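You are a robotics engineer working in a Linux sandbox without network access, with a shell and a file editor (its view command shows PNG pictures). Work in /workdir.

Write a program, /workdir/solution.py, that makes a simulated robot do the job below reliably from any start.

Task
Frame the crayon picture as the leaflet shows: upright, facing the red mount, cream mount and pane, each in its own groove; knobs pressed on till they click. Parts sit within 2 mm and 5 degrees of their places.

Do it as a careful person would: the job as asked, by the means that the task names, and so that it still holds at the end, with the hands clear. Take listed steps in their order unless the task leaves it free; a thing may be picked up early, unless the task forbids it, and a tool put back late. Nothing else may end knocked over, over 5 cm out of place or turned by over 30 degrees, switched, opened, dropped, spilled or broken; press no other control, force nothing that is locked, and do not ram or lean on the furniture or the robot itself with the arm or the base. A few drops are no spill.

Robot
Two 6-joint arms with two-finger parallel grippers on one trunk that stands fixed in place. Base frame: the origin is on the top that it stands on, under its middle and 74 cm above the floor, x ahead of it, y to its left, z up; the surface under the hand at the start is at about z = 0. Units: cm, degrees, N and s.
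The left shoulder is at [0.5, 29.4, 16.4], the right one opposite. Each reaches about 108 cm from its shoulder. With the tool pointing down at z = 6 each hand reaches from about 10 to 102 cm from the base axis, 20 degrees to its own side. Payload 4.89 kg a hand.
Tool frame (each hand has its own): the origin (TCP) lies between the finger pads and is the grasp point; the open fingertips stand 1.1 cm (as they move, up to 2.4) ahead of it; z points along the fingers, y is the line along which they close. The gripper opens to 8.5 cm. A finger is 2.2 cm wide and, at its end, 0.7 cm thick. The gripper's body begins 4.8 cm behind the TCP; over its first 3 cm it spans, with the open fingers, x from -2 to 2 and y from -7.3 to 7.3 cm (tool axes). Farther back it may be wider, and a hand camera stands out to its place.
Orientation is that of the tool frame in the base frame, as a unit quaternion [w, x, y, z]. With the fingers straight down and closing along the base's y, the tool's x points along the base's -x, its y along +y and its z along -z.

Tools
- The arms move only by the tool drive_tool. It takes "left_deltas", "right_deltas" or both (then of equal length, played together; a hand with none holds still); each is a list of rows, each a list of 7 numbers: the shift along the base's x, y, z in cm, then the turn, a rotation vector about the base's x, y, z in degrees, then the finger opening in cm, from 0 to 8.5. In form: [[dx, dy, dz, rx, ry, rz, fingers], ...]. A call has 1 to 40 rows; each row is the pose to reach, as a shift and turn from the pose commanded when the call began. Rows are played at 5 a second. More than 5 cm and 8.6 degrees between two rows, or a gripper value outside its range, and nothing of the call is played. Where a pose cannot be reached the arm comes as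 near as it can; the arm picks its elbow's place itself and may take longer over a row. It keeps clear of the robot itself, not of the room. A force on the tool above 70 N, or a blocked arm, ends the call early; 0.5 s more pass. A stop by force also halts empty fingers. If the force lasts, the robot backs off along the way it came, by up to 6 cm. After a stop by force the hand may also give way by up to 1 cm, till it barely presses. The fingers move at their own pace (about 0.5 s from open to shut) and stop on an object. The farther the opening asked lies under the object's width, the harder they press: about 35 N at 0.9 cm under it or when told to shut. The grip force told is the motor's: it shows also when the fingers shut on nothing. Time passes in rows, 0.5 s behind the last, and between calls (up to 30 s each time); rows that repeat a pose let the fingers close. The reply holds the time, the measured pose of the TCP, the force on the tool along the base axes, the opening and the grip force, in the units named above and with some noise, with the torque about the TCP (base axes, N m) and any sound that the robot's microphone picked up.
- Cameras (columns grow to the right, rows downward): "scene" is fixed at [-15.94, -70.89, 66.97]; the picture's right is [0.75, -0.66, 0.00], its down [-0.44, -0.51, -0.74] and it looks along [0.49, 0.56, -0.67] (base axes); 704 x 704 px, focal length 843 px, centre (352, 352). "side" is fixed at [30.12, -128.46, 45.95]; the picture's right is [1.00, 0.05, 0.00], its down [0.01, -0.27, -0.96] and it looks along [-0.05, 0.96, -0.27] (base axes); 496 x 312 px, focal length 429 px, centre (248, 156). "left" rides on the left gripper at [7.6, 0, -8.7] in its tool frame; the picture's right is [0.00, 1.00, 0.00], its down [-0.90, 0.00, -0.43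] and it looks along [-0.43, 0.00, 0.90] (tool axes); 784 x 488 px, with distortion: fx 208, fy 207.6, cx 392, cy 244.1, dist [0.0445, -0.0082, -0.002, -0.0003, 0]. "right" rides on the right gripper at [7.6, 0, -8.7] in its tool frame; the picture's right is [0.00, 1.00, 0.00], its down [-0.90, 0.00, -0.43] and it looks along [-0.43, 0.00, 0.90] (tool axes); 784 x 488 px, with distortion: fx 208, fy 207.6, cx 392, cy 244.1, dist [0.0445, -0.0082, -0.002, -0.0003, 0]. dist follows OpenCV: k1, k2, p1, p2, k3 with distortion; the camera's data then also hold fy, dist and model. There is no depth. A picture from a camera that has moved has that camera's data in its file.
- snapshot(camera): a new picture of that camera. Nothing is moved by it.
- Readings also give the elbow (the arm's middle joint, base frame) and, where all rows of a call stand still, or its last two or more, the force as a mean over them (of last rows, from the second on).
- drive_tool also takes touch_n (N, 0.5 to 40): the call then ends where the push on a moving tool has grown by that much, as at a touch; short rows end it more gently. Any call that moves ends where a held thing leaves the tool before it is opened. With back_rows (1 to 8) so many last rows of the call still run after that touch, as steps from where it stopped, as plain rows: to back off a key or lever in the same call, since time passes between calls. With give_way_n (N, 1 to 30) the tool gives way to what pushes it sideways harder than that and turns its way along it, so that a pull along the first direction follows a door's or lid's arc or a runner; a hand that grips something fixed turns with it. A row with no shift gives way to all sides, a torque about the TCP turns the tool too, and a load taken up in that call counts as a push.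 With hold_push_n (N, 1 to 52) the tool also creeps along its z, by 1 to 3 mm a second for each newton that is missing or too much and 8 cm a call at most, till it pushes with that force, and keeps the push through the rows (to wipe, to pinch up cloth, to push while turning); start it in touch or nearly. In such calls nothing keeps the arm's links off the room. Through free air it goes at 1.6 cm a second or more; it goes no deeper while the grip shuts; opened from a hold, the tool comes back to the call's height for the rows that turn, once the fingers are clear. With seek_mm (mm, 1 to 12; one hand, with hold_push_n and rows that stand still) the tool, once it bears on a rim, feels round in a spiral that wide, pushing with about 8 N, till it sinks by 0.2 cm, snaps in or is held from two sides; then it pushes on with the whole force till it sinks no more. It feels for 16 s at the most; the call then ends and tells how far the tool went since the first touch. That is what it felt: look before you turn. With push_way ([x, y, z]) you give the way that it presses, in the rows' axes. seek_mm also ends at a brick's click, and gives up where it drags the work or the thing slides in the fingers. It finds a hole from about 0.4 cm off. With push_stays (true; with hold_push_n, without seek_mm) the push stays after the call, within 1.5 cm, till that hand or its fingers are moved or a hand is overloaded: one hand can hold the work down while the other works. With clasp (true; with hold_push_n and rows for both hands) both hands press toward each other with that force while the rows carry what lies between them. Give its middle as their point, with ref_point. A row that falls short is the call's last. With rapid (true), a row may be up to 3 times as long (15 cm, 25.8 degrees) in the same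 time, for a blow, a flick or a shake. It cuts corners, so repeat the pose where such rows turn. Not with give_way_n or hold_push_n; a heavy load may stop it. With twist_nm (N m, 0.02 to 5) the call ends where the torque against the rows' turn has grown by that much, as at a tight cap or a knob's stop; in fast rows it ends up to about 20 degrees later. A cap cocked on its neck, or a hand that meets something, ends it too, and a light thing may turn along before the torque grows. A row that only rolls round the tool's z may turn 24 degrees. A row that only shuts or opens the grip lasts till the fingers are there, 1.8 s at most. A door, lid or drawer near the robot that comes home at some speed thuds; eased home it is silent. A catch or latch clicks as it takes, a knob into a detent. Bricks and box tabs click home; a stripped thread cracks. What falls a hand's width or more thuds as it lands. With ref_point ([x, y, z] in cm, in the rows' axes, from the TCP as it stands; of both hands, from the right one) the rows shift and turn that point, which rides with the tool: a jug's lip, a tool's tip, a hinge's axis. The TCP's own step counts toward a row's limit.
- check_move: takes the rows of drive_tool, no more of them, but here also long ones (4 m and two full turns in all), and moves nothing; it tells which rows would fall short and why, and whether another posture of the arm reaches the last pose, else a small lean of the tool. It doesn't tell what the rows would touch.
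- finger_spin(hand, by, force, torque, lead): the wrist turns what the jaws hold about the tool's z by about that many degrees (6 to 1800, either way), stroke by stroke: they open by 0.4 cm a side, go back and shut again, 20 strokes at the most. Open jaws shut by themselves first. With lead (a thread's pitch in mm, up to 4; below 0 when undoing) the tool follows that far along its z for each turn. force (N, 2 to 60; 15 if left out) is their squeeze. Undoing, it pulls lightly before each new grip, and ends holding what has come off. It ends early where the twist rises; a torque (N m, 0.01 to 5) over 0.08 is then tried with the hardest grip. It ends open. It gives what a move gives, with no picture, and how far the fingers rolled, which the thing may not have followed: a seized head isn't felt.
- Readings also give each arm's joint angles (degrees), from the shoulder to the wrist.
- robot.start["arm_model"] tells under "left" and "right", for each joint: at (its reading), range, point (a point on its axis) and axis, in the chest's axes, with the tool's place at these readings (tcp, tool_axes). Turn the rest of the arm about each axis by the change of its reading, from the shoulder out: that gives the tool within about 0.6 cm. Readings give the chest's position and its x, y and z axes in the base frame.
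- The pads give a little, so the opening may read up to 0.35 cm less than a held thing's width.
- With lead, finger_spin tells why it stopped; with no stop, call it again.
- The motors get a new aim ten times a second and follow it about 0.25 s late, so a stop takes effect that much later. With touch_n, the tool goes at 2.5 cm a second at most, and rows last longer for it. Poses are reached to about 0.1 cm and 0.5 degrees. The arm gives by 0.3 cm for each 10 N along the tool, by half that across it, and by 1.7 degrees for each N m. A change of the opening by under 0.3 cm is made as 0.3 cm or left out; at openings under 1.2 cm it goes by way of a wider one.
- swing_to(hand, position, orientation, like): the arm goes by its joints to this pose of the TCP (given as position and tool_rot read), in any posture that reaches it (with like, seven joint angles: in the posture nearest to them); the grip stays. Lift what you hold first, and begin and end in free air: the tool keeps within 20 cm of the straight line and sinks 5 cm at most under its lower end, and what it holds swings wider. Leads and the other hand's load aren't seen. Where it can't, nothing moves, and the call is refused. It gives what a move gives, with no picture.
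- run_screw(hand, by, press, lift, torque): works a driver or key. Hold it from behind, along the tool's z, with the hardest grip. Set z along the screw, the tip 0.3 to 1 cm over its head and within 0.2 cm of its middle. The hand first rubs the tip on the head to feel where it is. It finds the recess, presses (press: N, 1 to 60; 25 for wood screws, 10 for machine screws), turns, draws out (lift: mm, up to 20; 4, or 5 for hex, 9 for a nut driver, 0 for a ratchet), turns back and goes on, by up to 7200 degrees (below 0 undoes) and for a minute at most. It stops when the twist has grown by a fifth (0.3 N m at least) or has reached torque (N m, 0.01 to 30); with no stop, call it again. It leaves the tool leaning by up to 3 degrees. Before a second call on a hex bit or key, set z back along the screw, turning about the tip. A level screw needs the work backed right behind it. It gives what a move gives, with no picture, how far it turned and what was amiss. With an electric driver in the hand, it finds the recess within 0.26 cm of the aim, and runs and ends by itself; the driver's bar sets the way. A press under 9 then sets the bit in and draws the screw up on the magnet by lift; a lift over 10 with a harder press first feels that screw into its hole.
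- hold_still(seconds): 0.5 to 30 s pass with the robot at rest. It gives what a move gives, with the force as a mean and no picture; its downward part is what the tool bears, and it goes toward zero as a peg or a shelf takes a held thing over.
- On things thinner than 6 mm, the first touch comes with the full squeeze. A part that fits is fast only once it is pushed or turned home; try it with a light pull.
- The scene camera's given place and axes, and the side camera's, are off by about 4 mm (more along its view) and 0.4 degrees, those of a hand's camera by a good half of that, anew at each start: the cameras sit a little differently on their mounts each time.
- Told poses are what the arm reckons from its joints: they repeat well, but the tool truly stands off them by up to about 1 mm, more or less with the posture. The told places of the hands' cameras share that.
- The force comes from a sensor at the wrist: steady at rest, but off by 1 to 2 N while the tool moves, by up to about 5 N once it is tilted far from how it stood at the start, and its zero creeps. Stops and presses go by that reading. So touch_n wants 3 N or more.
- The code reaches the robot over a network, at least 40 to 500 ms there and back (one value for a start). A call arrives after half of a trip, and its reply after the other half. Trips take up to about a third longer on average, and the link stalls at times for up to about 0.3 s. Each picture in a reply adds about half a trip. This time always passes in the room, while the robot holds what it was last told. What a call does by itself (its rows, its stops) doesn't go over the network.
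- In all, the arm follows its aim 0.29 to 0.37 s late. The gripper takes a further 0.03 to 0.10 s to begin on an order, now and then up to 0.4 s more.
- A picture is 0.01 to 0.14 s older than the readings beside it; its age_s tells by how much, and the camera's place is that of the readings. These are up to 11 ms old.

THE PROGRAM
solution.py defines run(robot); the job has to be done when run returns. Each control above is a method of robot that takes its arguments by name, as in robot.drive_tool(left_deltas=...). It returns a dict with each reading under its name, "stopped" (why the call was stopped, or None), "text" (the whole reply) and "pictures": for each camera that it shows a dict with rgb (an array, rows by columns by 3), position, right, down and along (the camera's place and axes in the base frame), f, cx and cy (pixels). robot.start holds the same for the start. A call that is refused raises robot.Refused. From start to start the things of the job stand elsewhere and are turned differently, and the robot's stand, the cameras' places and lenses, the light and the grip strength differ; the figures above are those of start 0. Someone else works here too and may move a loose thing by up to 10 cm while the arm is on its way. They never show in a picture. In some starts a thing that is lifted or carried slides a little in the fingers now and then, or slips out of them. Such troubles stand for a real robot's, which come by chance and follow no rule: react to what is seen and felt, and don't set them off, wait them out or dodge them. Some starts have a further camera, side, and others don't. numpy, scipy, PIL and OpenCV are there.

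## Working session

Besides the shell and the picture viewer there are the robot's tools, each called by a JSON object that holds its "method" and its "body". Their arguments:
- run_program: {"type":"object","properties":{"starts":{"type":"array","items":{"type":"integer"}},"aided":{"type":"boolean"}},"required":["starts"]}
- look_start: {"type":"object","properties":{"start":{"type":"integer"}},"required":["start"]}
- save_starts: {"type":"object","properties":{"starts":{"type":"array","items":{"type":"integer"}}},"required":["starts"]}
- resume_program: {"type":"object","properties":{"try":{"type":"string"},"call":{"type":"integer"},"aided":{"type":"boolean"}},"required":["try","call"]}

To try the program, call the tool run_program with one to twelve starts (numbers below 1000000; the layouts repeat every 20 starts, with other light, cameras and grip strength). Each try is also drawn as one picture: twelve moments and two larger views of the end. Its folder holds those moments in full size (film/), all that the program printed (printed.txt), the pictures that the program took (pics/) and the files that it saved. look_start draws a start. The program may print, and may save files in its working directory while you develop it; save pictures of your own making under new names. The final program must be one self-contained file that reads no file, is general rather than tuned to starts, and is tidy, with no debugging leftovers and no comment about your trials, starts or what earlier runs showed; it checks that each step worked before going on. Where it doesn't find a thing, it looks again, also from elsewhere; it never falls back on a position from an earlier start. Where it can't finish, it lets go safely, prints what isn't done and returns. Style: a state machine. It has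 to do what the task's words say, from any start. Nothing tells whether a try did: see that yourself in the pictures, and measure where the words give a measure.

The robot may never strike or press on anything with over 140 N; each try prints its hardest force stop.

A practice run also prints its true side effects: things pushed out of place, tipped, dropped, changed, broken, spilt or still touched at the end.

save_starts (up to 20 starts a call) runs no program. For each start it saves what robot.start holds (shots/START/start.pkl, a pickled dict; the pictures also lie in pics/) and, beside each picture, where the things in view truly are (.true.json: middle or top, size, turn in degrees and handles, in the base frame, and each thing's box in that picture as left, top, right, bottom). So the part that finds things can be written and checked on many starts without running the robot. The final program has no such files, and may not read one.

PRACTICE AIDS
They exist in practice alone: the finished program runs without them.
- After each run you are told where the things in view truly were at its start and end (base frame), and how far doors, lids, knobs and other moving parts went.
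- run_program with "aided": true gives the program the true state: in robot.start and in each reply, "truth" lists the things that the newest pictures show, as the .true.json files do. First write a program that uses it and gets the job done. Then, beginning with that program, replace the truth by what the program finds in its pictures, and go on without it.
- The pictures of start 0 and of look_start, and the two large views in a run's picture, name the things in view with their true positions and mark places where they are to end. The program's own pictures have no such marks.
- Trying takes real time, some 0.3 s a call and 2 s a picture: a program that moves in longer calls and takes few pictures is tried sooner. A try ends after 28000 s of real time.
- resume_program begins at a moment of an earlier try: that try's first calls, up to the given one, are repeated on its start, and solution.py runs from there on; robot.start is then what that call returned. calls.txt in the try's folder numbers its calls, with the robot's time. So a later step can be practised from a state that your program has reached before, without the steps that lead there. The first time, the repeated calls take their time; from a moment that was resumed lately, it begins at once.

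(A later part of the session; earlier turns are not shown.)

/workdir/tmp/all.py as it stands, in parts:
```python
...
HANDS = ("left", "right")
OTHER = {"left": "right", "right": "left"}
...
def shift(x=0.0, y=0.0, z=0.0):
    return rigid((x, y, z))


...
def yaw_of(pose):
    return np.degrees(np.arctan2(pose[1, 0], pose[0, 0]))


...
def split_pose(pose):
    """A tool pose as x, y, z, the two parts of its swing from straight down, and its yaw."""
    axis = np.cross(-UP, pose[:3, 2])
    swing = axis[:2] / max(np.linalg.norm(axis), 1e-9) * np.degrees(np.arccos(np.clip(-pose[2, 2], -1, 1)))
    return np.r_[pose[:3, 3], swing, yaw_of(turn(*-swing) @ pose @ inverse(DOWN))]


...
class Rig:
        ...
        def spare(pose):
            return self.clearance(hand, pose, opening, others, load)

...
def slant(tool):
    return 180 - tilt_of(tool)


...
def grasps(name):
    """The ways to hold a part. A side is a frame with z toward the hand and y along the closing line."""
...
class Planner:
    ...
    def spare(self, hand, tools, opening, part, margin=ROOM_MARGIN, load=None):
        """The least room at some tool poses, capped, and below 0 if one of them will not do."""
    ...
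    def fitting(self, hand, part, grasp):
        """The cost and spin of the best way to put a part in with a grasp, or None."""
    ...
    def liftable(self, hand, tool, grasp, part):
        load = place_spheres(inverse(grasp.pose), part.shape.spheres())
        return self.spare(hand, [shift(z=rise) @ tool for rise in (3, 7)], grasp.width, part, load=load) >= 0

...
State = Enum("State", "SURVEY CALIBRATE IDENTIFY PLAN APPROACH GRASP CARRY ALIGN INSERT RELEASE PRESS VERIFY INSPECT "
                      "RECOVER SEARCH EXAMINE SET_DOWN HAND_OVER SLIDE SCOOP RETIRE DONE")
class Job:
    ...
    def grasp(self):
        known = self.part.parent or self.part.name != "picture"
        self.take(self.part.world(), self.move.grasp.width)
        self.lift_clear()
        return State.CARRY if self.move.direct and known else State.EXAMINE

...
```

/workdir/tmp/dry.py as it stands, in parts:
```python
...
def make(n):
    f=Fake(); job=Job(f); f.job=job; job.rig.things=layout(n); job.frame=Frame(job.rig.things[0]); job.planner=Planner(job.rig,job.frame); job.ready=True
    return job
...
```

```bash
cd /workdir && cat src/c_vision.py src/d_find.py src/d_hunt.py
```

```text
# --------------------------------------------------------------------------
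# Pictures, and fitting shapes to their edges
# --------------------------------------------------------------------------

CAMERA_MOUNT = shift(7.6, 0, -8.75) @ turn(y=-25.5) @ turn(z=90)
PROFILE_STEP = 0.5
UNIT_STEPS = [nudge(1e-3 * row) for row in np.eye(6)]


def fingertip(opening):
    """How far the fingertips stand ahead of the TCP."""
    return 5.715 * np.sqrt(1 - (opening / 11.43 - 0.103) ** 2) - 3.285


def gripper_boxes(opening):
    """What the gripper hides, in the tool frame."""
    half, tip = opening / 2, fingertip(opening)
    boxes = [box(3.9, 4.5, (-16, -6.8)), box(2.0, 4.5, (-8, -4.8))]
    for side in (-1, 1):
        boxes += [box(1.15, (side * half, side * (half + 0.8)), (tip - 4, tip + 0.03)),
                  box(1.15, (side * (half + 0.7), side * (half + 1.6)), (tip - 4, tip - 0.3)),
                  box(2.0, (side * half, side * (half + 3.4)), (-8, tip - 3.5)),
                  box(2.0, (side * half, side * 7.4), (-8, tip - 5.5))]
    return boxes


class Unknown:
    """A pose that pictures can correct; sigma tells how far it may be from its guess."""

    def __init__(self, pose, sigma=(0,) * 6):
        self.pose, self.pivot = pose, np.eye(4)
        self.expect(sigma)

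    def expect(self, sigma):
        self.guess, self.sigma = self.pose.copy(), np.array(sigma, float)

    def stepped(self, step):
        return self.pose @ about(self.pivot, step)

    def strayed(self):
        return gap(self.guess @ self.pivot, self.pose @ self.pivot)


class Thing(Unknown):
    """A shape whose pose is given in the room, on its parent thing, or in a hand's tool frame."""

    def __init__(self, name, pose, parent=None):
        super().__init__(pose)
        self.name, self.shape, self.parent = name, SHAPES[name], parent

    def world(self, tools=None):
        if self.parent in HANDS:
            return tools[self.parent] @ self.pose
        return self.pose if self.parent is None else self.parent.world() @ self.pose


class View:
    """One picture of a hand camera, with both hands as they stood."""

    def __init__(self, picture, hand, tools, openings, mount):
        self.hand, self.tools, self.openings, self.mount = hand, tools, openings, mount
        self.offset = Unknown(np.eye(4))
        self.focal = np.array([picture["f"], picture.get("fy", picture["f"])])
        self.centre = np.array([picture["cx"], picture["cy"]]) - 0.5
        self.dist = picture.get("dist", np.zeros(5))
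        self.rgb = np.asarray(picture["rgb"], np.float32)
        smooth = cv2.GaussianBlur(self.rgb, (0, 0), 0.6)
        self.tone = 12 * np.sqrt(smooth + 20)
        grain = self.tone - cv2.GaussianBlur(self.tone, (0, 0), 1.5)
        self.faint = 0.5 + 1.2 * float(np.median(np.abs(grain)))
        self.colours = None

    def tool(self, hand):
        return self.tools[hand] @ self.offset.pose if hand == self.hand else self.tools[hand]

    def camera(self):
        return self.tool(self.hand) @ self.mount.pose

    def seen(self, thing):
        """The thing's pose in the camera's axes."""
        return inverse(self.camera()) @ thing.world({hand: self.tool(hand) for hand in HANDS})

    def pixels(self, points):
        """Pixels of points given in the camera's axes; far outside for what is out of view."""
        depth = np.maximum(points[..., 2], 1e-6)
        x, y = points[..., 0] / depth, points[..., 1] / depth
        ahead = x * x + y * y < 4.5
        x, y = np.where(ahead, x, 0), np.where(ahead, y, 0)
        r2 = x * x + y * y
        k1, k2, p1, p2, k3 = self.dist
        radial = 1 + r2 * (k1 + r2 * (k2 + r2 * k3))
        u = x * radial + 2 * p1 * x * y + p2 * (r2 + 2 * x * x)
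        v = y * radial + 2 * p2 * x * y + p1 * (r2 + 2 * y * y)
        return np.where(ahead[..., None], np.stack([u, v], -1) * self.focal + self.centre, -1e3)

    def inside(self, pixels, margin=4):
        size = np.array(self.rgb.shape[1::-1])
        return np.all((pixels > margin) & (pixels < size - 1 - margin), axis=-1)

    def depth(self, rays, things):
        """How many of its own lengths each ray (camera axes) runs till it meets a gripper or a thing."""
        to_camera = inverse(self.camera())
        solids = [(to_camera @ self.tool(h), gripper_boxes(self.openings[h]), 0.05) for h in HANDS]
        solids += [(self.seen(thing), thing.shape.solids, 0.04) for thing in things]
        return np.min([first_hit(rays, *solid) for solid in solids], axis=0)

    def hidden(self, points, things, own=None):
        """Which points (camera axes) lie behind a gripper, one of the things or their own thing."""
        blocked = self.depth(points, things) < 1 - 0.3 / np.linalg.norm(points, axis=-1)
        return blocked | (first_hit(points, self.seen(own), own.shape.solids, -0.03) < 1) if own else blocked


def first_hit(rays, pose, boxes, grow):
    eye, runs = inverse(pose)[:3, 3], pose[:3, :3].T @ rays.reshape(-1, 3).T
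    reciprocal = 1 / np.where(np.abs(runs) < 1e-9, 1e-9, runs)
    nearest = np.full(runs.shape[1], 1e3)
    for low, high in boxes:
        a, b = (low - grow - eye)[:, None] * reciprocal, (high + grow - eye)[:, None] * reciprocal
        enter, leave = np.minimum(a, b).max(0), np.maximum(a, b).min(0)
        nearest = np.where((enter < leave) & (enter > 0), np.minimum(enter, nearest), nearest)
    return nearest.reshape(rays.shape[:-1])


def sample(image, pixels):
    """Bilinear values of an image at an array of pixels."""
    count = pixels[..., 0].size
    padded = np.zeros((-(-count // 1024) * 1024, 2), np.float32)
    padded[:count] = pixels.reshape(-1, 2)
    values = cv2.remap(image, padded.reshape(-1, 1024, 2), None, cv2.INTER_LINEAR,
                       borderMode=cv2.BORDER_REPLICATE)
    return values.reshape((-1,) + image.shape[2:])[:count].reshape(pixels.shape[:-1] + image.shape[2:])


class Trace:
    """The visible edges of one thing in one view, and the contrast found across them."""

    def __init__(self, view, thing, things, reach):
        self.view, self.thing = view, thing
        pose = view.seen(thing)
        edges = thing.shape.edges(inverse(pose)[:3, 3])
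        spans = np.linalg.norm(edges[:, 1] - edges[:, 0], axis=1)
        ranges = np.linalg.norm(carry(pose, edges.mean(1)), axis=1)
        counts = np.clip(np.round(spans / ranges * view.focal[0] / 7), 1, 30).astype(int)
        self.edge = np.repeat(np.arange(len(edges)), counts)
        along = np.concatenate([(np.arange(n) + 0.5) / n for n in counts])
        start, run = edges[self.edge, 0], (edges[:, 1] - edges[:, 0])[self.edge]
        points = start + run * along[:, None]
        half = 0.4 * run / counts[self.edge, None]
        ends = np.stack([carry(pose, points - half), carry(pose, points + half)])
        tips = view.pixels(ends)
        tangent = tips[1] - tips[0]
        length = np.linalg.norm(tangent, axis=1)
        keep = view.inside(tips).all(0) & (length > 1.0)
        keep &= ~view.hidden(ends, [t for t in things if t is not thing], thing).any(0)
        self.points, self.edge, tangent = points[keep], self.edge[keep], tangent[keep]
        self.way = np.abs(run[keep]).argmax(1)
        self.normal = tangent[:, ::-1] * (1, -1) / length[keep, None]
        self.origin = self.project()
        self.weight = np.minimum(length[keep] / 5, 1) / self.crowding(length[keep]) ** 2
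        self.offsets = np.arange(-reach, reach + 0.01, PROFILE_STEP)
        self.profile = self.contrast(tangent) if keep.any() else np.zeros((0, len(self.offsets)))

    def crowding(self, lengths):
        """For each sample, about how many edges run too close beside it to be told apart."""
        between = self.origin[None] - self.origin[:, None]
        across = np.abs(np.einsum("ijk,ik->ij", between, self.normal))
        beside = np.linalg.norm(between, axis=-1) < np.hypot(across, 0.63 * lengths[None])
        beside &= (self.edge[None] != self.edge[:, None]) & (np.abs(self.normal @ self.normal.T) > 0.9)
        return 1 + np.sum(beside * np.clip(3.2 - across, 0, 1), axis=1)

    def contrast(self, tangent):
        offsets = np.r_[self.offsets[0] - PROFILE_STEP, self.offsets, self.offsets[-1] + PROFILE_STEP]
        strip = (self.origin[:, None, None] + offsets[None, :, None, None] * self.normal[:, None, None]
                 + np.linspace(-0.5, 0.5, 5)[None, None, :, None] * tangent[:, None, None])
        tones = sample(self.view.tone, strip).mean(2)
        return np.linalg.norm(tones[:, 2:] - tones[:, :-2], axis=-1) / np.sqrt(3)

    def project(self):
        return self.view.pixels(carry(self.view.seen(self.thing), self.points))

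    def moved(self):
        """How far each sample has gone across its edge since the picture was read."""
        return np.sum((self.project() - self.origin) * self.normal, axis=1)

    def slopes(self, unknowns):
        """Pixels across each edge for a unit step in each of the unknowns' six ways."""
        base, result = self.moved(), np.zeros((len(self.points), 6 * len(unknowns)))
        for index, unknown in enumerate(unknowns):
            if unknown in (self.thing, self.thing.parent, self.view.offset, self.view.mount):
                pose = unknown.pose
                for way in np.flatnonzero(unknown.sigma):
                    unknown.pose = unknown.stepped(UNIT_STEPS[way])
                    result[:, 6 * index + way] = (self.moved() - base) * 1e3
                    unknown.pose = pose
        return result

    def peaks(self):
        """Places across each edge where the contrast peaks, and how clear each peak is."""
        left, middle, right = self.profile[:, :-2], self.profile[:, 1:-1], self.profile[:, 2:]
        is_peak = (middle > left) & (middle >= right)
        bend = np.minimum(left - 2 * middle + right, -1e-6)
        places = self.offsets[1:-1] + PROFILE_STEP * np.clip(0.5 * (left - right) / bend, -1, 1)
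        rival = 0.25 * ndimage.maximum_filter1d(middle, 13, axis=1)
        clear = middle ** 2 / (middle ** 2 + (1.5 * self.view.faint) ** 2 + rival ** 2)
        return places, np.where(is_peak, clear, 0)

    def match(self, width):
        """Each sample's distance to the best peak within about width pixels, and its worth."""
        places, clear = self.peaks()
        apart = places - self.moved()[:, None]
        worth = clear / (1 + (apart / width) ** 2) ** 2
        best = worth.argmax(1)[:, None]
        return np.take_along_axis(apart, best, 1)[:, 0], np.take_along_axis(worth, best, 1)[:, 0]


def agreement(traces, unseen=0.0):
    """How well the pictures show the traced edges, from 0 to 1. Edges of each direction count alike."""
    ways, weights = (np.concatenate([getattr(t, name) for t in traces] + [[]]) for name in ("way", "weight"))
    if weights.sum() < 4:
        return unseen
    worth = np.concatenate([t.match(2.0)[1] for t in traces if len(t.points)])
    amounts = np.bincount(ways.astype(int), weights)
    return float(np.average(worth, weights=weights / np.maximum(amounts, 12)[ways.astype(int)]))


def support(thing, views, things, unseen=0.0):
    return agreement([Trace(view, thing, things, 6) for view in views], unseen)


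def search(thing, views, things, spread):
    """Move a thing to where its edges meet the most contrast, within spread (six half ranges)."""
    ways = np.flatnonzero(spread)
    spread, kept = np.array(spread, float)[ways], thing.sigma
    thing.sigma = np.isin(np.arange(6), ways).astype(float)
    traces = [Trace(view, thing, things, 24) for view in views]
    slopes = np.vstack([t.slopes([thing])[:, ways] for t in traces])
    thing.sigma = kept
    if len(slopes) < 4:
        return
    weight = np.concatenate([t.weight for t in traces])
    ridges = np.vstack([np.pad(t.peaks()[1], ((0, 0), (1, 1))) for t in traces])
    rows, middle = np.arange(len(slopes)), ridges.shape[1] // 2
    chance = np.random.default_rng(0)
    starts = np.vstack([np.zeros(len(ways)), chance.uniform(-1, 1, (2500, len(ways)))])
    for blur, scatter in ((2.0, 0.2), (1.3, 0.07), (0.8, 0.025), (0.8, 0)):
        kernel = np.exp(-0.5 * (np.arange(-12, 13) * PROFILE_STEP / blur) ** 2)
        padded = np.pad(ridges, ((0, 0), (12, 12)))
        field = np.max([k * padded[:, i:i + ridges.shape[1]] for i, k in enumerate(kernel)], axis=0)
        columns = np.round((starts * spread) @ slopes.T / PROFILE_STEP).astype(int) + middle
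        scores = field[rows, np.clip(columns, 0, 2 * middle)] @ weight / weight.sum()
        best = starts[np.argsort(0.01 * (starts ** 2).sum(1) - scores)[:25]]
        starts = np.vstack([best, np.repeat(best, 50, 0) + chance.normal(0, scatter, (1250, len(ways)))])
    step = np.zeros(6)
    step[ways] = best[0] * spread
    thing.pose = thing.stepped(nudge(step))


def refine(fitted, views, things, widths=(2.0, 1.2, 0.8)):
    """Least-squares fit of all free poses to the edges; returns each fitted thing's support."""
    unknowns = list(fitted) + [v.offset for v in views] + list({id(v.mount): v.mount for v in views}.values())
    unknowns = [u for u in unknowns if u.sigma.any()]
    sigma = np.concatenate([u.sigma for u in unknowns] + [np.zeros(0)])
    free = sigma > 0
    for width in widths:
        traces = [Trace(view, thing, things, 6) for view in views for thing in fitted]
        traces = [t for t in traces if len(t.points)]
        if not traces or not free.any():
            break
        slopes = np.vstack([t.slopes(unknowns) for t in traces])[:, free]
        for _ in range(4):
            apart, worth = map(np.concatenate, zip(*[t.match(width) for t in traces]))
            weight = worth * np.concatenate([t.weight for t in traces]) / 0.7 ** 2
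            off = np.concatenate([u.strayed() for u in unknowns])[free]
            normal = slopes.T @ (slopes * weight[:, None]) + np.diag(sigma[free] ** -2)
            step = np.zeros(len(sigma))
            step[free] = np.linalg.solve(normal, slopes.T @ (weight * apart) - off / sigma[free] ** 2)
            for unknown, own_step in zip(unknowns, step.reshape(-1, 6)):
                unknown.pose = unknown.stepped(nudge(own_step))
    return [agreement([t for t in traces if t.thing is thing]) for thing in fitted]


# --------------------------------------------------------------------------
# Finding things anywhere on the table
# --------------------------------------------------------------------------

CELL = 0.3
TABLE_X, TABLE_Y = np.arange(2, 70, CELL), np.arange(-78, 72, CELL)


def ramp(value, zero, one):
    return np.clip((value - zero) / (one - zero), 0, 1)


def colours(view):
    """How much each pixel has of each of the kit's colours, with the table taken as grey."""
    if view.colours is None:
        tones = np.log(cv2.GaussianBlur(view.rgb, (0, 0), 0.8) + 4)
        upper = tones[:len(tones) // 2:3, ::3].reshape(-1, 3)
        upper = upper[upper.mean(1) > np.log(50)]
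        vivid = np.ptp(upper, axis=1)
        tones = tones - np.median(upper[vivid <= np.percentile(vivid, 25)], axis=0)
        red, yellow, light = tones[..., 0] - tones[..., 1], tones[..., 1] - tones[..., 2], tones.mean(2)
        dull = np.maximum(np.abs(red), np.abs(yellow))
        found = {
            "wood": ramp(yellow, 0.1, 0.2) * ramp(red - 0.75 * yellow, 0.05, 0) * ramp(light, -0.6, -0.3),
            "walnut": ramp(red, 0.08, 0.18) * ramp(red - 0.68 * yellow, -0.03, 0.04) * ramp(red, 0.85, 0.7),
            "brass": ramp(yellow, 0.38, 0.55) * ramp(red - 0.45 * yellow, 0.06, -0.02) * ramp(light, -1.2, -0.8),
            "red": ramp(red, 0.5, 0.8),
            "grey": ramp(dull, 0.16, 0.08) * ramp(light, 0.4, 0.2),
            "white": ramp(dull, 0.22, 0.14) * ramp(light, 0.1, 0.35),
            "sky": ramp(red + yellow, -0.02, -0.12),
        }
        found.update({"not " + name: 1 - found[name] for name in ("brass", "white")})
        view.colours = {name: value.astype(np.float32) for name, value in found.items()}
    return view.colours


def colour_share(colour, thing, points, views, things):
    """The mean of a colour over those of a thing's points that the views show, or None."""
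    values = []
    for view in views:
        seen = carry(view.seen(thing), points)
        pixels = view.pixels(seen)
        clear = view.inside(pixels) & ~view.hidden(seen, [t for t in things if t is not thing])
        values += list(sample(colours(view)[colour], pixels)[clear])
    return float(np.mean(values)) if values else None


def looks_right(thing, views, things):
    """How well the thing's colours are shown where it is thought to be, from 0 to 1."""
    shares = [colour_share(cue, thing, points, views, things)
              for cue, points in thing.shape.marks if not cue.startswith("edge")]
    return min((share for share in shares if share is not None), default=1.0)


class TopView:
    """Pictures laid out on level planes over the table, to slide shapes over."""

    def __init__(self, views):
        self.views, self.planes, self.maps = views, {}, {}

    def plane(self, height):
        if height not in self.planes:
            x, y = np.meshgrid(TABLE_X, TABLE_Y, indexing="ij")
            layers = []
            for view in self.views:
                points = carry(inverse(view.camera()), np.stack([x, y, np.full_like(x, height)], -1))
                pixels = view.pixels(points)
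                clear = np.kron(~view.hidden(points[::3, ::3], []), np.ones((3, 3), bool))[:len(x), :x.shape[1]]
                clear = ndimage.binary_erosion(clear & view.inside(pixels), iterations=2)
                layers.append((view, pixels, clear.astype(np.float32)))
            self.planes[height] = layers
        return self.planes[height]

    def fuse(self, height, layers):
        weights = [clear for _, _, clear in self.plane(height)]
        return (sum(w * layer for w, layer in zip(weights, layers)) + 0.003) / (sum(weights) + 0.01)

    def colour(self, name, height):
        if (name, height) not in self.maps:
            layers = [sample(colours(view)[name], pixels) for view, pixels, _ in self.plane(height)]
            self.maps[name, height] = self.fuse(height, layers)
        return self.maps[name, height]

    def edge(self, direction, height):
        """How clearly an edge runs across the direction (degrees) at or next to each cell."""
        if ("edge", height) not in self.maps:
            tensors = []
            for view, pixels, _ in self.plane(height):
                dx, dy = np.gradient(sample(view.tone, pixels) / view.faint, axis=(0, 1))
                tensors.append([cv2.blur(t.mean(2), (2, 2)) for t in (dx * dx - dy * dy, 2 * dx * dy)])
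            self.maps["edge", height] = tensors
        c, s = float(np.cos(np.radians(2 * direction))), float(np.sin(np.radians(2 * direction)))
        energies = [np.maximum(c * a + s * b, 0) for a, b in self.maps["edge", height]]
        return self.fuse(height, [cv2.dilate(e / (e + 6), np.ones((3, 3), np.uint8)) for e in energies])

    def candidates(self, shape, rest, yaws, count=4):
        """The likeliest poses of a shape that lies as rest says, turned by one of the yaws."""
        best = np.zeros((len(TABLE_X), len(TABLE_Y)), np.float32)
        best_yaw, border = np.zeros_like(best), 90
        for yaw in yaws:
            pose, score = turn(z=yaw) @ rest, 1.0
            for cue, points in shape.marks:
                points, total = carry(pose, points), 0.0
                for height in set(np.round(points[:, 2], 1)):
                    if cue.startswith("edge"):
                        axis = pose[:3, "xy".index(cue[-1])]
                        field = self.edge(np.degrees(np.arctan2(axis[1], axis[0])), height)
                    else:
                        field = self.colour(cue, height)
                    field = np.pad(field, border)
                    level = points[np.round(points[:, 2], 1) == height]
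                    for i, j in np.round(level[:, :2] / CELL).astype(int) + border:
                        total = total + field[i:i + best.shape[0], j:j + best.shape[1]]
                score = score * total / len(points)
            best_yaw[score > best] = yaw
            best = np.maximum(best, score)
        best = best ** (1 / len(shape.marks))
        result = []
        for _ in range(count):
            i, j = np.unravel_index(cv2.blur(best, (2, 2)).argmax(), best.shape)
            if best[i, j] > 0.25:
                result.append(flat(TABLE_X[i], TABLE_Y[j], 0, best_yaw[i, j]) @ rest)
            best[max(i - 9, 0):i + 10, max(j - 9, 0):j + 10] = 0
        return result


# --------------------------------------------------------------------------
# Finding a part that lies any way up
# --------------------------------------------------------------------------

DIRECTIONS, UNSEEN = 8, 0.3
FACES = np.array([turn(), turn(x=180), turn(x=90), turn(x=-90), turn(y=90), turn(y=-90)])


class Evidence:
    """The edges of a picture that the known things do not account for, sorted by their direction."""

    def __init__(self, view, known):
        self.view, self.fields = view, {}
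        height, width = view.tone.shape[:2]
        pixels = np.stack(np.meshgrid(np.arange(0, width, 2.0), np.arange(0, height, 2.0)), -1)
        lens = np.array([[view.focal[0], 0, view.centre[0]], [0, view.focal[1], view.centre[1]], [0, 0, 1]])
        rays = cv2.undistortPoints(pixels.reshape(-1, 1, 2), lens, np.array(view.dist, float))
        rays = np.c_[rays[:, 0], np.ones(len(rays))].reshape(*pixels.shape[:2], 3)
        depth = view.depth(rays, known)
        for leaflet in (thing for thing in known if thing.name == "leaflet"):
            depth[first_hit(rays, view.seen(leaflet), leaflet.shape.bulk, 0) < depth] = 0
        self.depth = depth.repeat(2, 0).repeat(2, 1)[:height, :width].astype(np.float32)

        fresh = np.ones((height, width), np.uint8)
        for thing in known:
            trace = Trace(view, thing, known, 1)
            along = 7 * trace.normal[:, ::-1] * (1, -1)
            strokes = np.round(np.stack([trace.origin - along, trace.origin + along], 1)).astype(np.int32)
            cv2.polylines(fresh, strokes, False, 0, 4)

        dy, dx = np.gradient((view.tone - cv2.GaussianBlur(view.tone, (0, 0), 2.5)) / view.faint, axis=(0, 1))
        x, y = np.meshgrid(*[np.arange(-7, 8)] * 2)
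        energies = []
        for angle in np.arange(DIRECTIONS) * np.pi / DIRECTIONS:
            c, s = float(np.cos(angle)), float(np.sin(angle))
            line = np.exp(-0.5 * (((c * x + s * y) / 3) ** 2 + ((c * y - s * x) / 0.6) ** 2)).astype(np.float32)
            energies.append(np.square(cv2.filter2D(c * dy - s * dx, -1, line / line.sum())).mean(2))
        strongest = np.max(energies, 0)
        rival = 0.15 * cv2.dilate(strongest, np.ones((7, 7), np.uint8)) + 0.25
        clutter = 8 * cv2.GaussianBlur(np.median(energies, 0), (0, 0), 6)
        self.ridges = [fresh * energy / (strongest + rival + clutter) for energy in energies]

    def field(self, blur):
        """The ridges, each widened to about blur pixels."""
        if blur not in self.fields:
            disc = cv2.getStructuringElement(cv2.MORPH_ELLIPSE, (2 * round(blur) + 1,) * 2)
            self.fields[blur] = np.array([cv2.GaussianBlur(cv2.dilate(ridge, disc), (0, 0), 0.3 + blur / 2)
                                          for ridge in self.ridges])
        return self.fields[blur]

    def spots(self, pixels, depths):
        """Rows and columns of the pixels, and whether what lies there is in sight."""
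        sighted = self.view.inside(pixels)
        columns, rows = np.moveaxis(np.where(sighted[..., None], pixels + 0.5, 0).astype(np.int32), -1, 0)
        return rows, columns, sighted & (depths < self.depth[rows, columns] + 0.6)

    def rate(self, shape, poses, blur):
        """For each pose a row: how well the picture shows the shape's edges and colours there."""
        poses = (inverse(self.view.camera()) @ poses).astype(np.float32)

        def project(points):
            seen = np.einsum("nij,kj->nki", poses[:, :3, :3], points.astype(np.float32), optimize=True)
            seen += poses[:, None, :3, 3]
            return self.view.pixels(seen), seen[..., 2]

        cues = []
        if len(shape.sketch):
            lengths = np.linalg.norm(shape.sketch[:, 1] - shape.sketch[:, 0], axis=1)
            pieces = [np.linspace(*edge, int(length // 3.5) + 2) for edge, length in zip(shape.sketch, lengths)]
            starts, ends = (np.vstack([piece[span] for piece in pieces]) for span in (np.s_[:-1], np.s_[1:]))
            middles = (starts + ends) / 2
            (pixels, depths), (ahead, _) = project(middles), project(0.9 * middles + 0.1 * ends)
            run = ahead - pixels
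            bins = np.round(np.arctan2(run[..., 1], run[..., 0]) * DIRECTIONS / np.pi).astype(np.int32) % DIRECTIONS
            rows, columns, sighted = self.spots(pixels, depths)
            eyes = -np.einsum("nji,nj->ni", poses[:, :3, :3], poses[:, :3, 3])
            outward = np.isclose(middles, shape.bulk[0][1]) * 1.0 - np.isclose(middles, shape.bulk[0][0])
            facing = np.any(outward * (eyes[:, None] - middles) > 0, axis=-1) | (np.abs(outward).sum(1) < 2)
            values = np.where(sighted, self.field(blur)[bins, rows, columns], UNSEEN)
            cues.append(np.sum(values * facing, 1) / np.maximum(facing.sum(1), 1))
        for colour, points in shape.marks:
            rows, columns, sighted = self.spots(*project(points))
            cues.append(np.where(sighted, colours(self.view)[colour][rows, columns], UNSEEN).mean(1))
        return np.transpose(cues)


def resting_poses(shape, near, count):
    """Poses by chance in which a shape might have come to rest, most of them near a place."""
    chance = np.random.default_rng(3)
    heights = np.ptp(shape.corners @ FACES[:, 2, :3].T, axis=0)
    likely = 1 / (heights + 3)
    tilts = chance.normal(0, 1, (count, 3)) * (1, 1, 0) * chance.choice((0, 8, 25), (count, 1))
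    yaws = chance.uniform(0, 360, (count, 1)) * UP
    poses = nudges(np.c_[0 * yaws, yaws]) @ nudges(np.c_[0 * tilts, tilts])
    poses = poses @ FACES[chance.choice(len(FACES), count, p=likely / likely.sum())]
    poses[:, :2, 3] = near[:2] + chance.normal(0, 1, (count, 2)) * chance.choice((5, 10, 25), (count, 1))
    poses = poses @ inverse(shape.centre)
    floors = chance.choice((0, 0, RACK_FLOOR, BOARD_TOP, BOARD_TOP, FOOT_TOP), count)
    poses[:, 2, 3] = floors - (poses[:, 2, :3] @ shape.corners.T).min(1)
    return poses


def hunt(shape, evidence, poses, pivot, ways, count):
    """Let the best of many guessed poses climb by random steps about the pivot; returns the best few."""
    chance = np.random.default_rng(4)

    def rate(guesses, blur):
        lots = np.array_split(guesses, len(guesses) // 8000 + 1)
        return np.concatenate([np.mean([seen.rate(shape, lot, blur) for seen in evidence], 0).prod(1) for lot in lots])

    scores = rate(poses, 6)
    for keep, blur, stride in ((600, 6, 1), (400, 6, 1), (250, 4, 0.8), (150, 4, 0.6), (100, 2, 0.4), (70, 2, 0.3),
                               (50, 1, 0.2), (50, 1, 0.1)):
        poses = poses[np.argsort(-scores)[:keep]]
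        steps = chance.normal(0, stride, (len(poses), 50, 6)) * ways * (chance.random((len(poses), 50, 6)) < 0.6)
        steps[:, 0] = 0
        tries = poses.repeat(50, 0) @ about(pivot, nudges(steps.reshape(-1, 6)))
        rates = rate(tries, blur).reshape(-1, 50)
        poses, scores = tries[50 * np.arange(len(poses)) + rates.argmax(1)], rates.max(1)
    best = []
    for pose in poses[np.argsort(-scores)]:
        if all(np.linalg.norm(gap(pose @ shape.centre, other @ shape.centre)[:3]) > 0.8 for other in best):
            best.append(pose)
    return best[:count]
```

```bash
cd /workdir && cat tmp/dry.py dev.py devsrc/log.py devsrc/drop.py
```

```text
from dev import *
import dev,sys,time
def layout(n,rng=None):
    s,T,V=load_start(n)
    foot=[t for t in T if t.name=='foot'][0]; leaf=[t for t in T if t.name=='leaflet']
    boards=[t for t in T if t.name=='board']; rail=[t for t in T if t.name=='rail'][0]; post=[t for t in T if t.name=='post'][0]
    pb=min([Thing('board',flat(*rail.pose[:2,3],0,yaw_of(rail.pose)+d)@shift(8)) for d in (90,-90)],key=lambda b:np.linalg.norm((b.pose-post.pose)[:2,3]))
    sh=[t for t in T if t.name in SHEETS]; c=np.mean([t.pose[:3,3] for t in sh],0); cream=[t for t in sh if t.name=='cream mount'][0]
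    sb=min([Thing('board',flat(c[0],c[1],0,yaw_of(sh[0].pose)+d)@shift(y=1.2)) for d in (0,180)],key=lambda b:min([np.linalg.norm((b.pose-x.pose)[:2,3]) for x in boards]+[9]))
    parts=[Thing(nm,p,pb) for nm,p in CRADLES]
    sheets=[Thing(t.name,inverse(sb.pose)@t.pose,sb) for t in T if t.name in SHEETS]
    return [foot]+leaf+[pb,sb]+parts+sheets
class DryRig(Rig):
    def look(s,hand):
        v=type('V',(),{})(); v.offset=Unknown(np.eye(4)); v.tools=s.tools(); v.tool=lambda h:v.tools[h]; return v
    def lower(s,hand,depth,step,force):
        Rig.lower(s,hand,depth,step,force); s.clicks+=force==5; return force==5
for nm in ('track','track_held','glance','track_seated','relocate','find'): setattr(Scout,nm,lambda *a,**k:None)
Scout.fit=lambda *a,**k:1
dev.refine=lambda *a,**k:[1]; dev.support=lambda *a,**k:1; dev.sky=lambda *a:1; dev.Rig=DryRig
Job.holds=lambda s,h,w:(s.rig.robot.O.__setitem__(h,w),s.rig.reading.__setitem__(h+'_grip_width',w),True)[2]
_dt=Fake.drive_tool
def dt(s,**k):
    O=dict(s.O); r=_dt(s,**k)
    for h in HANDS:
        if s.job.rig.load(h): s.O[h]=s.job.width
    return s.read()
Fake.drive_tool=dt
def make(n):
    f=Fake(); job=Job(f); f.job=job; job.rig.things=layout(n); job.frame=Frame(job.rig.things[0]); job.planner=Planner(job.rig,job.frame); job.ready=True
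    return job
def go(job,stop=lambda j,s:False,limit=3,state=State.PLAN):
    out=[]; bad=0
    while state is not State.DONE and not stop(job,state):
        try:
            nxt=getattr(job,state.name.lower())()
            if state is State.PLAN and nxt is State.APPROACH: out.append('%s:%s%s(%.0f)'%(job.part.name[:4],job.hand[0],'' if job.move.direct else '*',job.move.grasp.cost))
            elif nxt.name in ('SET_DOWN','HAND_OVER','SLIDE','SCOOP','PRY'): out.append(nxt.name)
            if state is State.CARRY and nxt is State.ALIGN and job.rig.tool(OTHER[job.hand])[2,3]>39: out.append('nohelper')
            state=nxt
            if len(out)>30: return out+['LOOP']
        except Trouble as e:
            return out+['!!%s %s'%(state.name,e)]
    return out
if __name__=='__main__':
    dev.print=lambda *a:None
    for n in map(int,sys.argv[1:]):
        t0=time.time(); job=make(n); print(n,' '.join(go(job)),'%.0fs'%(time.time()-t0),flush=True)
import pickle,glob,json,os
src=''.join(open(f).read() for f in sorted(glob.glob('/workdir/src/*.py')))
open('/workdir/tmp/all.py','w').write(src)
exec(compile(src,'/workdir/tmp/all.py','exec'))
np.set_printoptions(precision=3,suppress=True,linewidth=200)
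def camT(c):
    M=np.c_[c['right'],c['down'],c['along']]
    return rigid(c['position'],Rotation.from_matrix(M).as_matrix())
def qT(p,q): return rigid(p,Rotation.from_quat([q[1],q[2],q[3],q[0]]).as_matrix())
def overlay(view,fitted,things=(),scale=2,crop=None,width=1.5):
    im=cv2.resize(view.rgb[...,::-1].astype(np.uint8),None,fx=scale,fy=scale,interpolation=cv2.INTER_CUBIC)
    pts=[]
    for th in fitted:
        t=Trace(view,th,things,6)
        if not len(t.points): continue
        a,w=t.match(width)
        for o,n,ww in zip(t.origin,t.normal,w):
            p=(o+0.5)*scale-0.5; d=np.array([n[1],-n[0]])*scale*0.8
            cv2.line(im,tuple(((p-d)*16).astype(int).tolist()),tuple(((p+d)*16).astype(int).tolist()),(0,255,0) if ww>0.4 else (0,0,255),1,cv2.LINE_AA,4)
        pts.append(t.origin)
    if crop=='auto' and pts:
        P=np.vstack(pts); lo=np.maximum(P.min(0)-15,0).astype(int); hi=(P.max(0)+15).astype(int); crop=(*lo,*hi)
    if crop is not None and crop!='auto': im=im[int(crop[1]*scale):int(crop[3]*scale),int(crop[0]*scale):int(crop[2]*scale)]
    return im
def tile(ims,cols,out='/workdir/tmp/a.png',size=None):
    if size:
        ims=[cv2.resize(i,None,fx=min(size[0]/i.shape[1],size[1]/i.shape[0]),fy=min(size[0]/i.shape[1],size[1]/i.shape[0]),interpolation=cv2.INTER_AREA) for i in ims]
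    H=max(i.shape[0] for i in ims);W=max(i.shape[1] for i in ims)
    ims=[cv2.copyMakeBorder(i,0,H-i.shape[0],0,W-i.shape[1],0) for i in ims]
    while len(ims)%cols: ims.append(np.zeros_like(ims[0]))
    cv2.imwrite(out,np.vstack([np.hstack(ims[r:r+cols]) for r in range(0,len(ims),cols)]))
def fitdims(make,x0,things_of,views,iters=6,width=1.0,others=()):
    """joint fit of shape dimensions (numeric) and poses"""
    x=np.array(x0,float)
    for it in range(iters):
        sh=make(x)
        for t in things_of: t.shape=sh
        refine(things_of,views,list(things_of)+list(others),(width,))
        unk=list(things_of)+[v.offset for v in views]+list({id(v.mount):v.mount for v in views}.values())
        unk=[u for u in unk if u.sigma.any()]
        sig=np.concatenate([u.sigma for u in unk]); free=sig>0
        J=[];A=[];W=[]
        for v in views:
            for th in things_of:
                th.shape=sh
                t=Trace(v,th,list(things_of)+list(others),6)
                if not len(t.points): continue
                eye=inverse(v.seen(th))[:3,3]
                E=sh.edges(eye); e=E[t.edge]; al=np.linalg.norm(t.points-e[:,0],axis=1)/np.linalg.norm(e[:,1]-e[:,0],axis=1)
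                cols=[]
                for k in range(len(x)):
                    x2=x.copy();x2[k]+=1e-5;E2=make(x2).edges(eye)
                    if len(E2)!=len(E): cols.append(np.zeros(len(al)));continue
                    e2=E2[t.edge];p2=e2[:,0]+(e2[:,1]-e2[:,0])*al[:,None]
                    c=np.sum((v.pixels(carry(v.seen(th),p2))-t.origin)*t.normal,1)*1e5
                    cols.append(np.where(np.abs(c)<500,c,0))
                a,w=t.match(width)
                J.append(np.c_[t.slopes(unk)[:,free],np.array(cols).T]);A.append(a);W.append(w*t.weight/0.49)
        J=np.vstack(J);A=np.concatenate(A);W=np.concatenate(W)
        off=np.r_[np.concatenate([gap(u.guess,u.pose) for u in unk])[free],np.zeros(len(x))]
        pr=np.r_[sig[free]**-2,np.full(len(x),10.)]
        N=J.T@(J*W[:,None])+np.diag(pr); st=np.linalg.solve(N,J.T@(W*A)-off*pr)
        x+=st[-len(x):]; s=np.zeros(len(sig)); s[free]=st[:-len(x)]
        for u,o in zip(unk,s.reshape(-1,6)): u.pose=u.pose@nudge(o)
    print('dims',x,'sd',np.sqrt(np.diag(np.linalg.inv(N)))[-len(x):],'rms',np.sqrt(np.average(A**2,weights=W)))
    return x
def truth_things(T):
    out=[]
    for t in T:
        n,c,y=t['name'],t['centre'],t['yaw']; z=t['foot_top_z'][0]
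        if 'foot' in n: out.append(Thing('foot',flat(c[0],c[1],0,y)))
        elif 'post' in n: out.append(Thing('post',flat(c[0],c[1],z,y)))
        elif 'rail' in n: out.append(Thing('rail',flat(c[0],c[1],z,y)))
        elif 'knob' in n: out.append(Thing('knob',flat(c[0],c[1],z,y)))
        elif 'board' in n: out.append(Thing('board',flat(c[0],c[1],0,y)))
        elif 'leaflet' in n: out.append(Thing('leaflet',flat(c[0],c[1],0,y+90)@shift(-9.65)))
        else:
            k='red mount' if 'red' in n else 'cream mount' if 'cream' in n else 'pane' if 'pane' in n else 'picture'
            out.append(Thing(k,flat(*c,y)@turn(x=-t['tilt'])@shift(z=-6.04)))
    return out
def load_start(i):
    s=pickle.load(open(f'/workdir/shots/{i}/start.pkl','rb')); T={}
    for f in sorted(glob.glob(f'/workdir/shots/{i}/pics/*.true.json')):
        for t in json.load(open(f))['things']: T[(t['name'],tuple(t['centre']))]=t
    tools={h:qT(s[h+'_position'],s[h+'_tool_rot']) for h in HANDS}
    V={h:View(s['pictures'][h],h,tools,{h:8.5 for h in HANDS},Unknown(CAMERA_MOUNT)) for h in HANDS}
    return s,truth_things(T.values()),V
def load_views(d):
    out,truth=pickle.load(open(d+'/views.pkl','rb'))
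    m={h:Unknown(CAMERA_MOUNT) for h in HANDS}
    n=int(d.split('start')[-1])%20
    return [View(p,h,t,o,m[h]) for p,h,t,o in out],load_start(n)[1]

class Run:
    def __init__(s,d):
        s.d=d if '/' in d else glob.glob('/workdir/runs/*'+d)[-1]
        s.V,s.F=pickle.load(open(s.d+'/fits.pkl','rb'))
    def view(s,i,off=None,mount=CAMERA_MOUNT):
        p,h,t,o=s.V[i]; p=dict(p); p['rgb']=cv2.imdecode(p['png'],1)
        v=View(p,h,t,o,Unknown(mount)); v.id=i
        if off is not None: v.offset=Unknown(off)
        return v
    def fit(s,k):
        f=s.F[k]; V=[s.view(*v) for v in f['views']]
        T=[Thing(n,p) for n,p,_,_ in f['things']]
        for t,(_,_,par,piv) in zip(T,f['things']): t.parent=T[par] if isinstance(par,int) else par; t.pivot=piv
        return V,T,[T[i] for i in f['fitted']]
    def show(s,ks,scale=2,crop='auto',cols=2,size=(780,490)):
        ims=[]
        for k in ks:
            V,T,Fi=s.fit(k); ims+=[overlay(v,Fi,T,scale,crop) for v in V]
        tile(ims,cols,size=size)
class Fake:
    class Refused(Exception): pass
    def __init__(s,tools=None,openings=None):
        s.T=dict(tools or {'left':hand_pose((46,33,40),0),'right':hand_pose((46,-33,40),0)}); s.O=dict(openings or {'left':8.5,'right':8.5})
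        s.start=s.read(); s.start['arm_model']={'left':{'point':[[6,42,0]]},'right':{'point':[[6,-42,0]]}}; s.start['chest position']=[0,0,16.4]
    def read(s):
        r={'stopped':None,'text':'','time_s':0}
        for h in HANDS:
            q=Rotation.from_matrix(s.T[h][:3,:3]).as_quat(); r[h+'_position']=list(s.T[h][:3,3]); r[h+'_tool_rot']=[q[3],*q[:3]]; r[h+'_grip_width']=s.O[h]; r[h+'_ft_force']=[0,0,0]
        return r
    def drive_tool(s,**k):
        for h in HANDS:
            if h+'_deltas' in k:
                row=k[h+'_deltas'][-1]; s.T[h]=rigid(s.T[h][:3,3]+row[:3],turn(*row[3:6])[:3,:3]@s.T[h][:3,:3]); s.O[h]=row[6]
        return s.read()
import io
def load_job(run,call,state=None):
    S=pickle.load(open(glob.glob('/workdir/runs/*'+run)[-1]+'/states.pkl','rb'))
    n,st,data=[s for s in S if s[0]==call and (state is None or s[1]==state)][0]
    fake=Fake()
    class U(pickle.Unpickler):
        def persistent_load(s,p): return globals()[p[1]] if p[0]=='c' else SHAPES[p[1]] if p[0]=='s' else fake
    job=U(io.BytesIO(data)).load()
    fake.T=job.rig.tools(); fake.O={h:job.rig.opening(h) for h in HANDS}
    return job
import pickle, time as _time, copy as _copy, traceback as _tb
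np.set_printoptions(precision=2,suppress=True,linewidth=200)
_L=open('log.txt','w'); _VIEWS=[]; _FITS=[]; _JOB=[None]
def _log(*a):
    t=_JOB[0].rig.reading['time_s'] if _JOB[0] else 0
    print('%6.1f'%t,*a,file=_L,flush=True)
def _six(p): return np.r_[p[:3,3],rotvec(p[:3,:3])]
def _wrap(cls,name,after=None,before=None):
    f=getattr(cls,name)
    def g(self,*a,**k):
        b=before(self,*a,**k) if before else None
        r=f(self,*a,**k)
        if after: after(self,r,b,*a,**k)
        return r
    setattr(cls,name,g)
import io as _io
_STATES=[]
class _P(pickle.Pickler):
    def persistent_id(s,o):
        if isinstance(o,type) and globals().get(o.__name__) is o and o is not Rotation: return ('c',o.__name__)
        if isinstance(o,Shape): return ('s',[k for k,v in SHAPES.items() if v is o][0])
        if type(o).__name__=='_Count': return ('r',0)
def _dump(job):
    r,t=job.rig.reading,job.trouble; job.rig.reading={k:v for k,v in r.items() if k not in('pictures','truth')}; job.trouble=None
    b=_io.BytesIO(); _P(b).dump(job); job.rig.reading,job.trouble=r,t; return b.getvalue()
def _load(data,robot):
    class U(pickle.Unpickler):
        def persistent_load(s,p): return globals()[p[1]] if p[0]=='c' else SHAPES[p[1]] if p[0]=='s' else robot
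    return U(_io.BytesIO(data)).load()
def _state(name):
    f=getattr(Job,name)
    def g(self):
        _STATES.append((_N[0],name,_dump(self)))
        _log('==',name.upper(),self.part.name if self.part else '',self.hand or '','call',_N[0],'cpu %.0f'%_time.process_time())
        try: return f(self)
        except Trouble as e: _log('!! TROUBLE',e); raise
    setattr(Job,name,g)
for _s in State:
    if _s.name!='DONE': _state(_s.name.lower())
def _truth(rig,p):
    w={'red mount':'red','cream mount':'cream','picture':'crayon'}.get(p.name,p.name)
    return [(t['centre'],t['yaw'],t['tilt']) for t in _TRUTH.values() if w in t['name']]
_TRUTH={}
def _looked(self,v,b,hand):
    v.id=len(_VIEWS); v.call=_N[0]
    _VIEWS.append(({'png':cv2.imencode('.png',v.rgb.astype(np.uint8))[1],'f':v.focal[0],'fy':v.focal[1],'cx':v.centre[0]+.5,'cy':v.centre[1]+.5,'dist':v.dist},hand,v.tools,v.openings))
_wrap(Rig,'look',_looked)
def _snap(views,things,fitted):
    al=list(things)+[t for t in fitted if t not in things]
    for t in list(al):
        if isinstance(t.parent,Thing) and t.parent not in al: al.append(t.parent)
    return dict(views=[(v.id,v.offset.pose.copy(),v.mount.pose.copy()) for v in views],
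        things=[(t.name,t.pose.copy(),al.index(t.parent) if isinstance(t.parent,Thing) else t.parent,t.pivot.copy()) for t in al],fitted=[al.index(t) for t in fitted])
_refine=refine; _QUIET=[False]
def refine(fitted,views,things,*a,**k):
    before=[t.pose.copy() for t in fitted]
    r=_refine(fitted,views,things,*a,**k)
    if things and not _QUIET[0]:
        _FITS.append(_snap(views,things,fitted))
        if len(fitted)>1: _log('  joint#%d'%(len(_FITS)-1),[v.id for v in views],' | '.join('%s %.2f %s'%(t.name,s,gap(b@t.pivot,t.pose@t.pivot)) for t,s,b in zip(fitted,r,before)),'off',_six(views[-1].offset.pose))
    return r
def _fitted(self,r,b,thing,views,*a,**k):
    if self.rig.things: _log('  fit#%d'%(len(_FITS)-1),thing.name,[v.id for v in views],'%.2f'%r,'moved',gap(b@thing.pivot,thing.pose@thing.pivot))
_wrap(Scout,'fit',_fitted,lambda self,t,*a,**k:t.pose.copy())
def _drove(self,r,b,hand,poses,grip=None,**o):
    tx=self.reading['text']; snd=[l for l in tx.split('\n') if 'sound' in l.lower() or 'microph' in l.lower() or 'heard' in l.lower()]
    if o or r or snd or len(poses)==3 and grip is not None:
        j=_JOB[0]; h='rel %s'%gap(j.tool_over_seat(0)@j.part.pose,self.tool(hand)@j.part.pose) if j.part is not None and j.part.parent==hand else 'miss %s'%gap(poses[-1],self.tool(hand))
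        _log('  drive',hand,o,h,'F',self.force(hand),'open %.2f'%self.opening(hand),'STOP '+str(r)[:90] if r else '',snd or '')
_wrap(Rig,'drive',_drove)
_wrap(Job,'plan',lambda s,r,b:s.part and _log('  plan',s.hand,s.part.name,*(('grasp',split_pose(s.move.grasp.pose),'open',s.move.opening,'direct',s.move.direct) if r is State.APPROACH else ('entry',split_pose(s.move.entry()),'dip %.0f'%s.move.dip,s.move.reach,s.move.length) if r is State.SCOOP else (s.move[-1],))))
_wrap(Scout,'find',lambda s,r,b,p,*a:_log('  FOUND',p.name,(p.world()@p.shape.centre)[:3,3],'z axis',p.world()[:3,2],'y axis',p.world()[:3,1],_truth(s.rig,p)))
_wrap(Frame,'fits',lambda s,r,b,p,*a:_log('  misfit',p.name,s.misfit(p,*a)))
_wrap(Scout,'calibrate',lambda s,r,b,h,f:_log('  mount',h,gap(CAMERA_MOUNT,s.rig.mounts[h].pose),'foot',_six(f.pose)))
_wrap(Scout,'survey',lambda s,r,b:_log('  found',[(t.name,_six(t.pose)[[0,1,5]].round(1).tolist()) for t in s.rig.things[:4]]))
_wrap(Scout,'name_sheets',lambda s,r,b,sh:_log('  sheets',[(t.name,_six(t.pose)[[0,1,5]].round(1).tolist()) for t in sh]))
_N=[0]
class _Count:
    def __init__(s,r): s.r=r; s.start=r.start; s.Refused=r.Refused; s.T=open('texts.txt','w')
    def __getattr__(s,n):
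        f=getattr(s.r,n)
        def g(**k):
            _N[0]+=1; o=f(**k)
            if o.get('truth'):
                for nm in {t['name'] for t in o['truth']}:
                    for i,t in enumerate([t for t in o['truth'] if t['name']==nm]): _TRUTH[nm,i]=t
            if n!='snapshot': print(_N[0],n,{a:b for a,b in k.items() if 'deltas' not in a},o['text'],file=s.T,flush=True)
            return o
        return g
RESUME=None
def run(robot):
    robot=_Count(robot)
    if RESUME:
        import base64
        _N[0]=RESUME[0]; job=_load(base64.b64decode(RESUME[2]),robot)
        job.rig.reading=robot.start; first=[getattr(State,RESUME[1].upper())]; sv=Job.survey
        Job.survey=lambda s: first.pop() if first else sv(s)
    else: job=Job(robot)
    _JOB[0]=job
    try: job.run()
    except Exception: _log(_tb.format_exc()); raise
    finally:
        pickle.dump((_VIEWS,_FITS),open('fits.pkl','wb')); pickle.dump(_STATES,open('states.pkl','wb'))
        print('mounted',len(job.frame.parts) if job.frame else 0,'clicks',job.rig.clicks)
DROPS=[]   # (part index, fraction of the carry)
_drive0=Rig.drive; _CARRYING=[False]
_carry0=Job.carry
def _carry(self):
    _CARRYING[0]=True
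    try: return _carry0(self)
    finally: _CARRYING[0]=False
Job.carry=_carry
def _dropping(self,hand,poses,grip=None,**o):
    j=_JOB[0]
    if _CARRYING[0] and DROPS and self.load(hand) and DROPS[0][0]<=len(j.frame.parts) and len(poses)>6:
        k,f=DROPS.pop(0)
        if k==len(j.frame.parts):
            d=np.r_[0,np.cumsum([np.linalg.norm((a-b)[:2,3])+0.02 for a,b in zip(poses,poses[1:])])]
            n=int(np.clip(np.searchsorted(d,f*d[-1]),2,len(poses)-1))
            if n>30: _drive0(self,hand,poses[:n-8]); poses=poses[n-8:]; n=8
            rows=self.rows(hand,poses[:n+2],self.tool(hand))
            for r in rows[n-1:]: r[6]=j.width+1.5
            self.reading=self.robot.drive_tool(**{hand+'_deltas':rows})
            _log('  INDUCED DROP',j.part.name,(poses[n-1]@j.part.pose)[:3,3])
            return 'dropped'
    return _drive0(self,hand,poses,grip,**o)
Rig.drive=_dropping
```

```bash
cd /workdir && cat > tmp/l2.py <<'E'
from tmp.dry import *
job=make(2)
for t in job.rig.things[:4]: print(t.name,t.pose[:2,3],yaw_of(t.pose))
print(go(job,lambda j,s: s is State.CARRY and j.part.name=='cream mount'))
rig=job.rig; print(job.hand,split_pose(rig.tool(job.hand)),split_pose(rig.tool(OTHER[job.hand])), split_pose(job.move.grasp.pose))
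part=job.part
for hand in HANDS:
    res=[]
    for g in grasps(part.name):
        tool=job.origin@g.pose
        if slant(tool)<58+3*tool[2,3] and g.cost<80:
            room=job.planner.spare(hand,[tool@shift(z=-b) for b in (0,1.5,3,6)],g.width+2.4,part)
            if room>=0: res.append((round(g.cost),round(room,1),job.planner.liftable(hand,tool,g,part),bool(job.planner.fitting(hand,part,g))))
    print(hand,sorted(res)[:12])
E
./py tmp/l2.py
```

```text
foot [28.4 11.1] 99.0
leaflet [52.05  6.4 ] 0.0
board [ 33.681 -20.689] -93.0
board [32.538 42.039] -103.0
['post:r(0)', 'post:r(0)', 'pict:l(0)', 'red :l(0)', 'crea:r(36)']
right [23.53  47.108 16.839 10.416  0.643 76.737] [46. 33. 40. -0. -0. -0.] [ -2.946  -0.     11.286   0.     10.    180.   ]
left [(34, 1.5, False, False), (38, 1.5, False, False), (42, 1.5, False, False), (44, 0.0, False, True), (45, 1.5, False, False), (48, 1.5, False, False), (53, 0.2, False, False), (53, 1.5, False, False), (54, 1.5, False, True), (55, 1.5, False, False), (57, 0.5, False, False), (57, 1.5, False, False)]
right [(36, 0.9, True, True), (41, 0.3, True, True), (57, 1.0, False, True), (62, 0.3, True, True), (68, 1.5, True, True), (72, 1.1, True, True)]
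```

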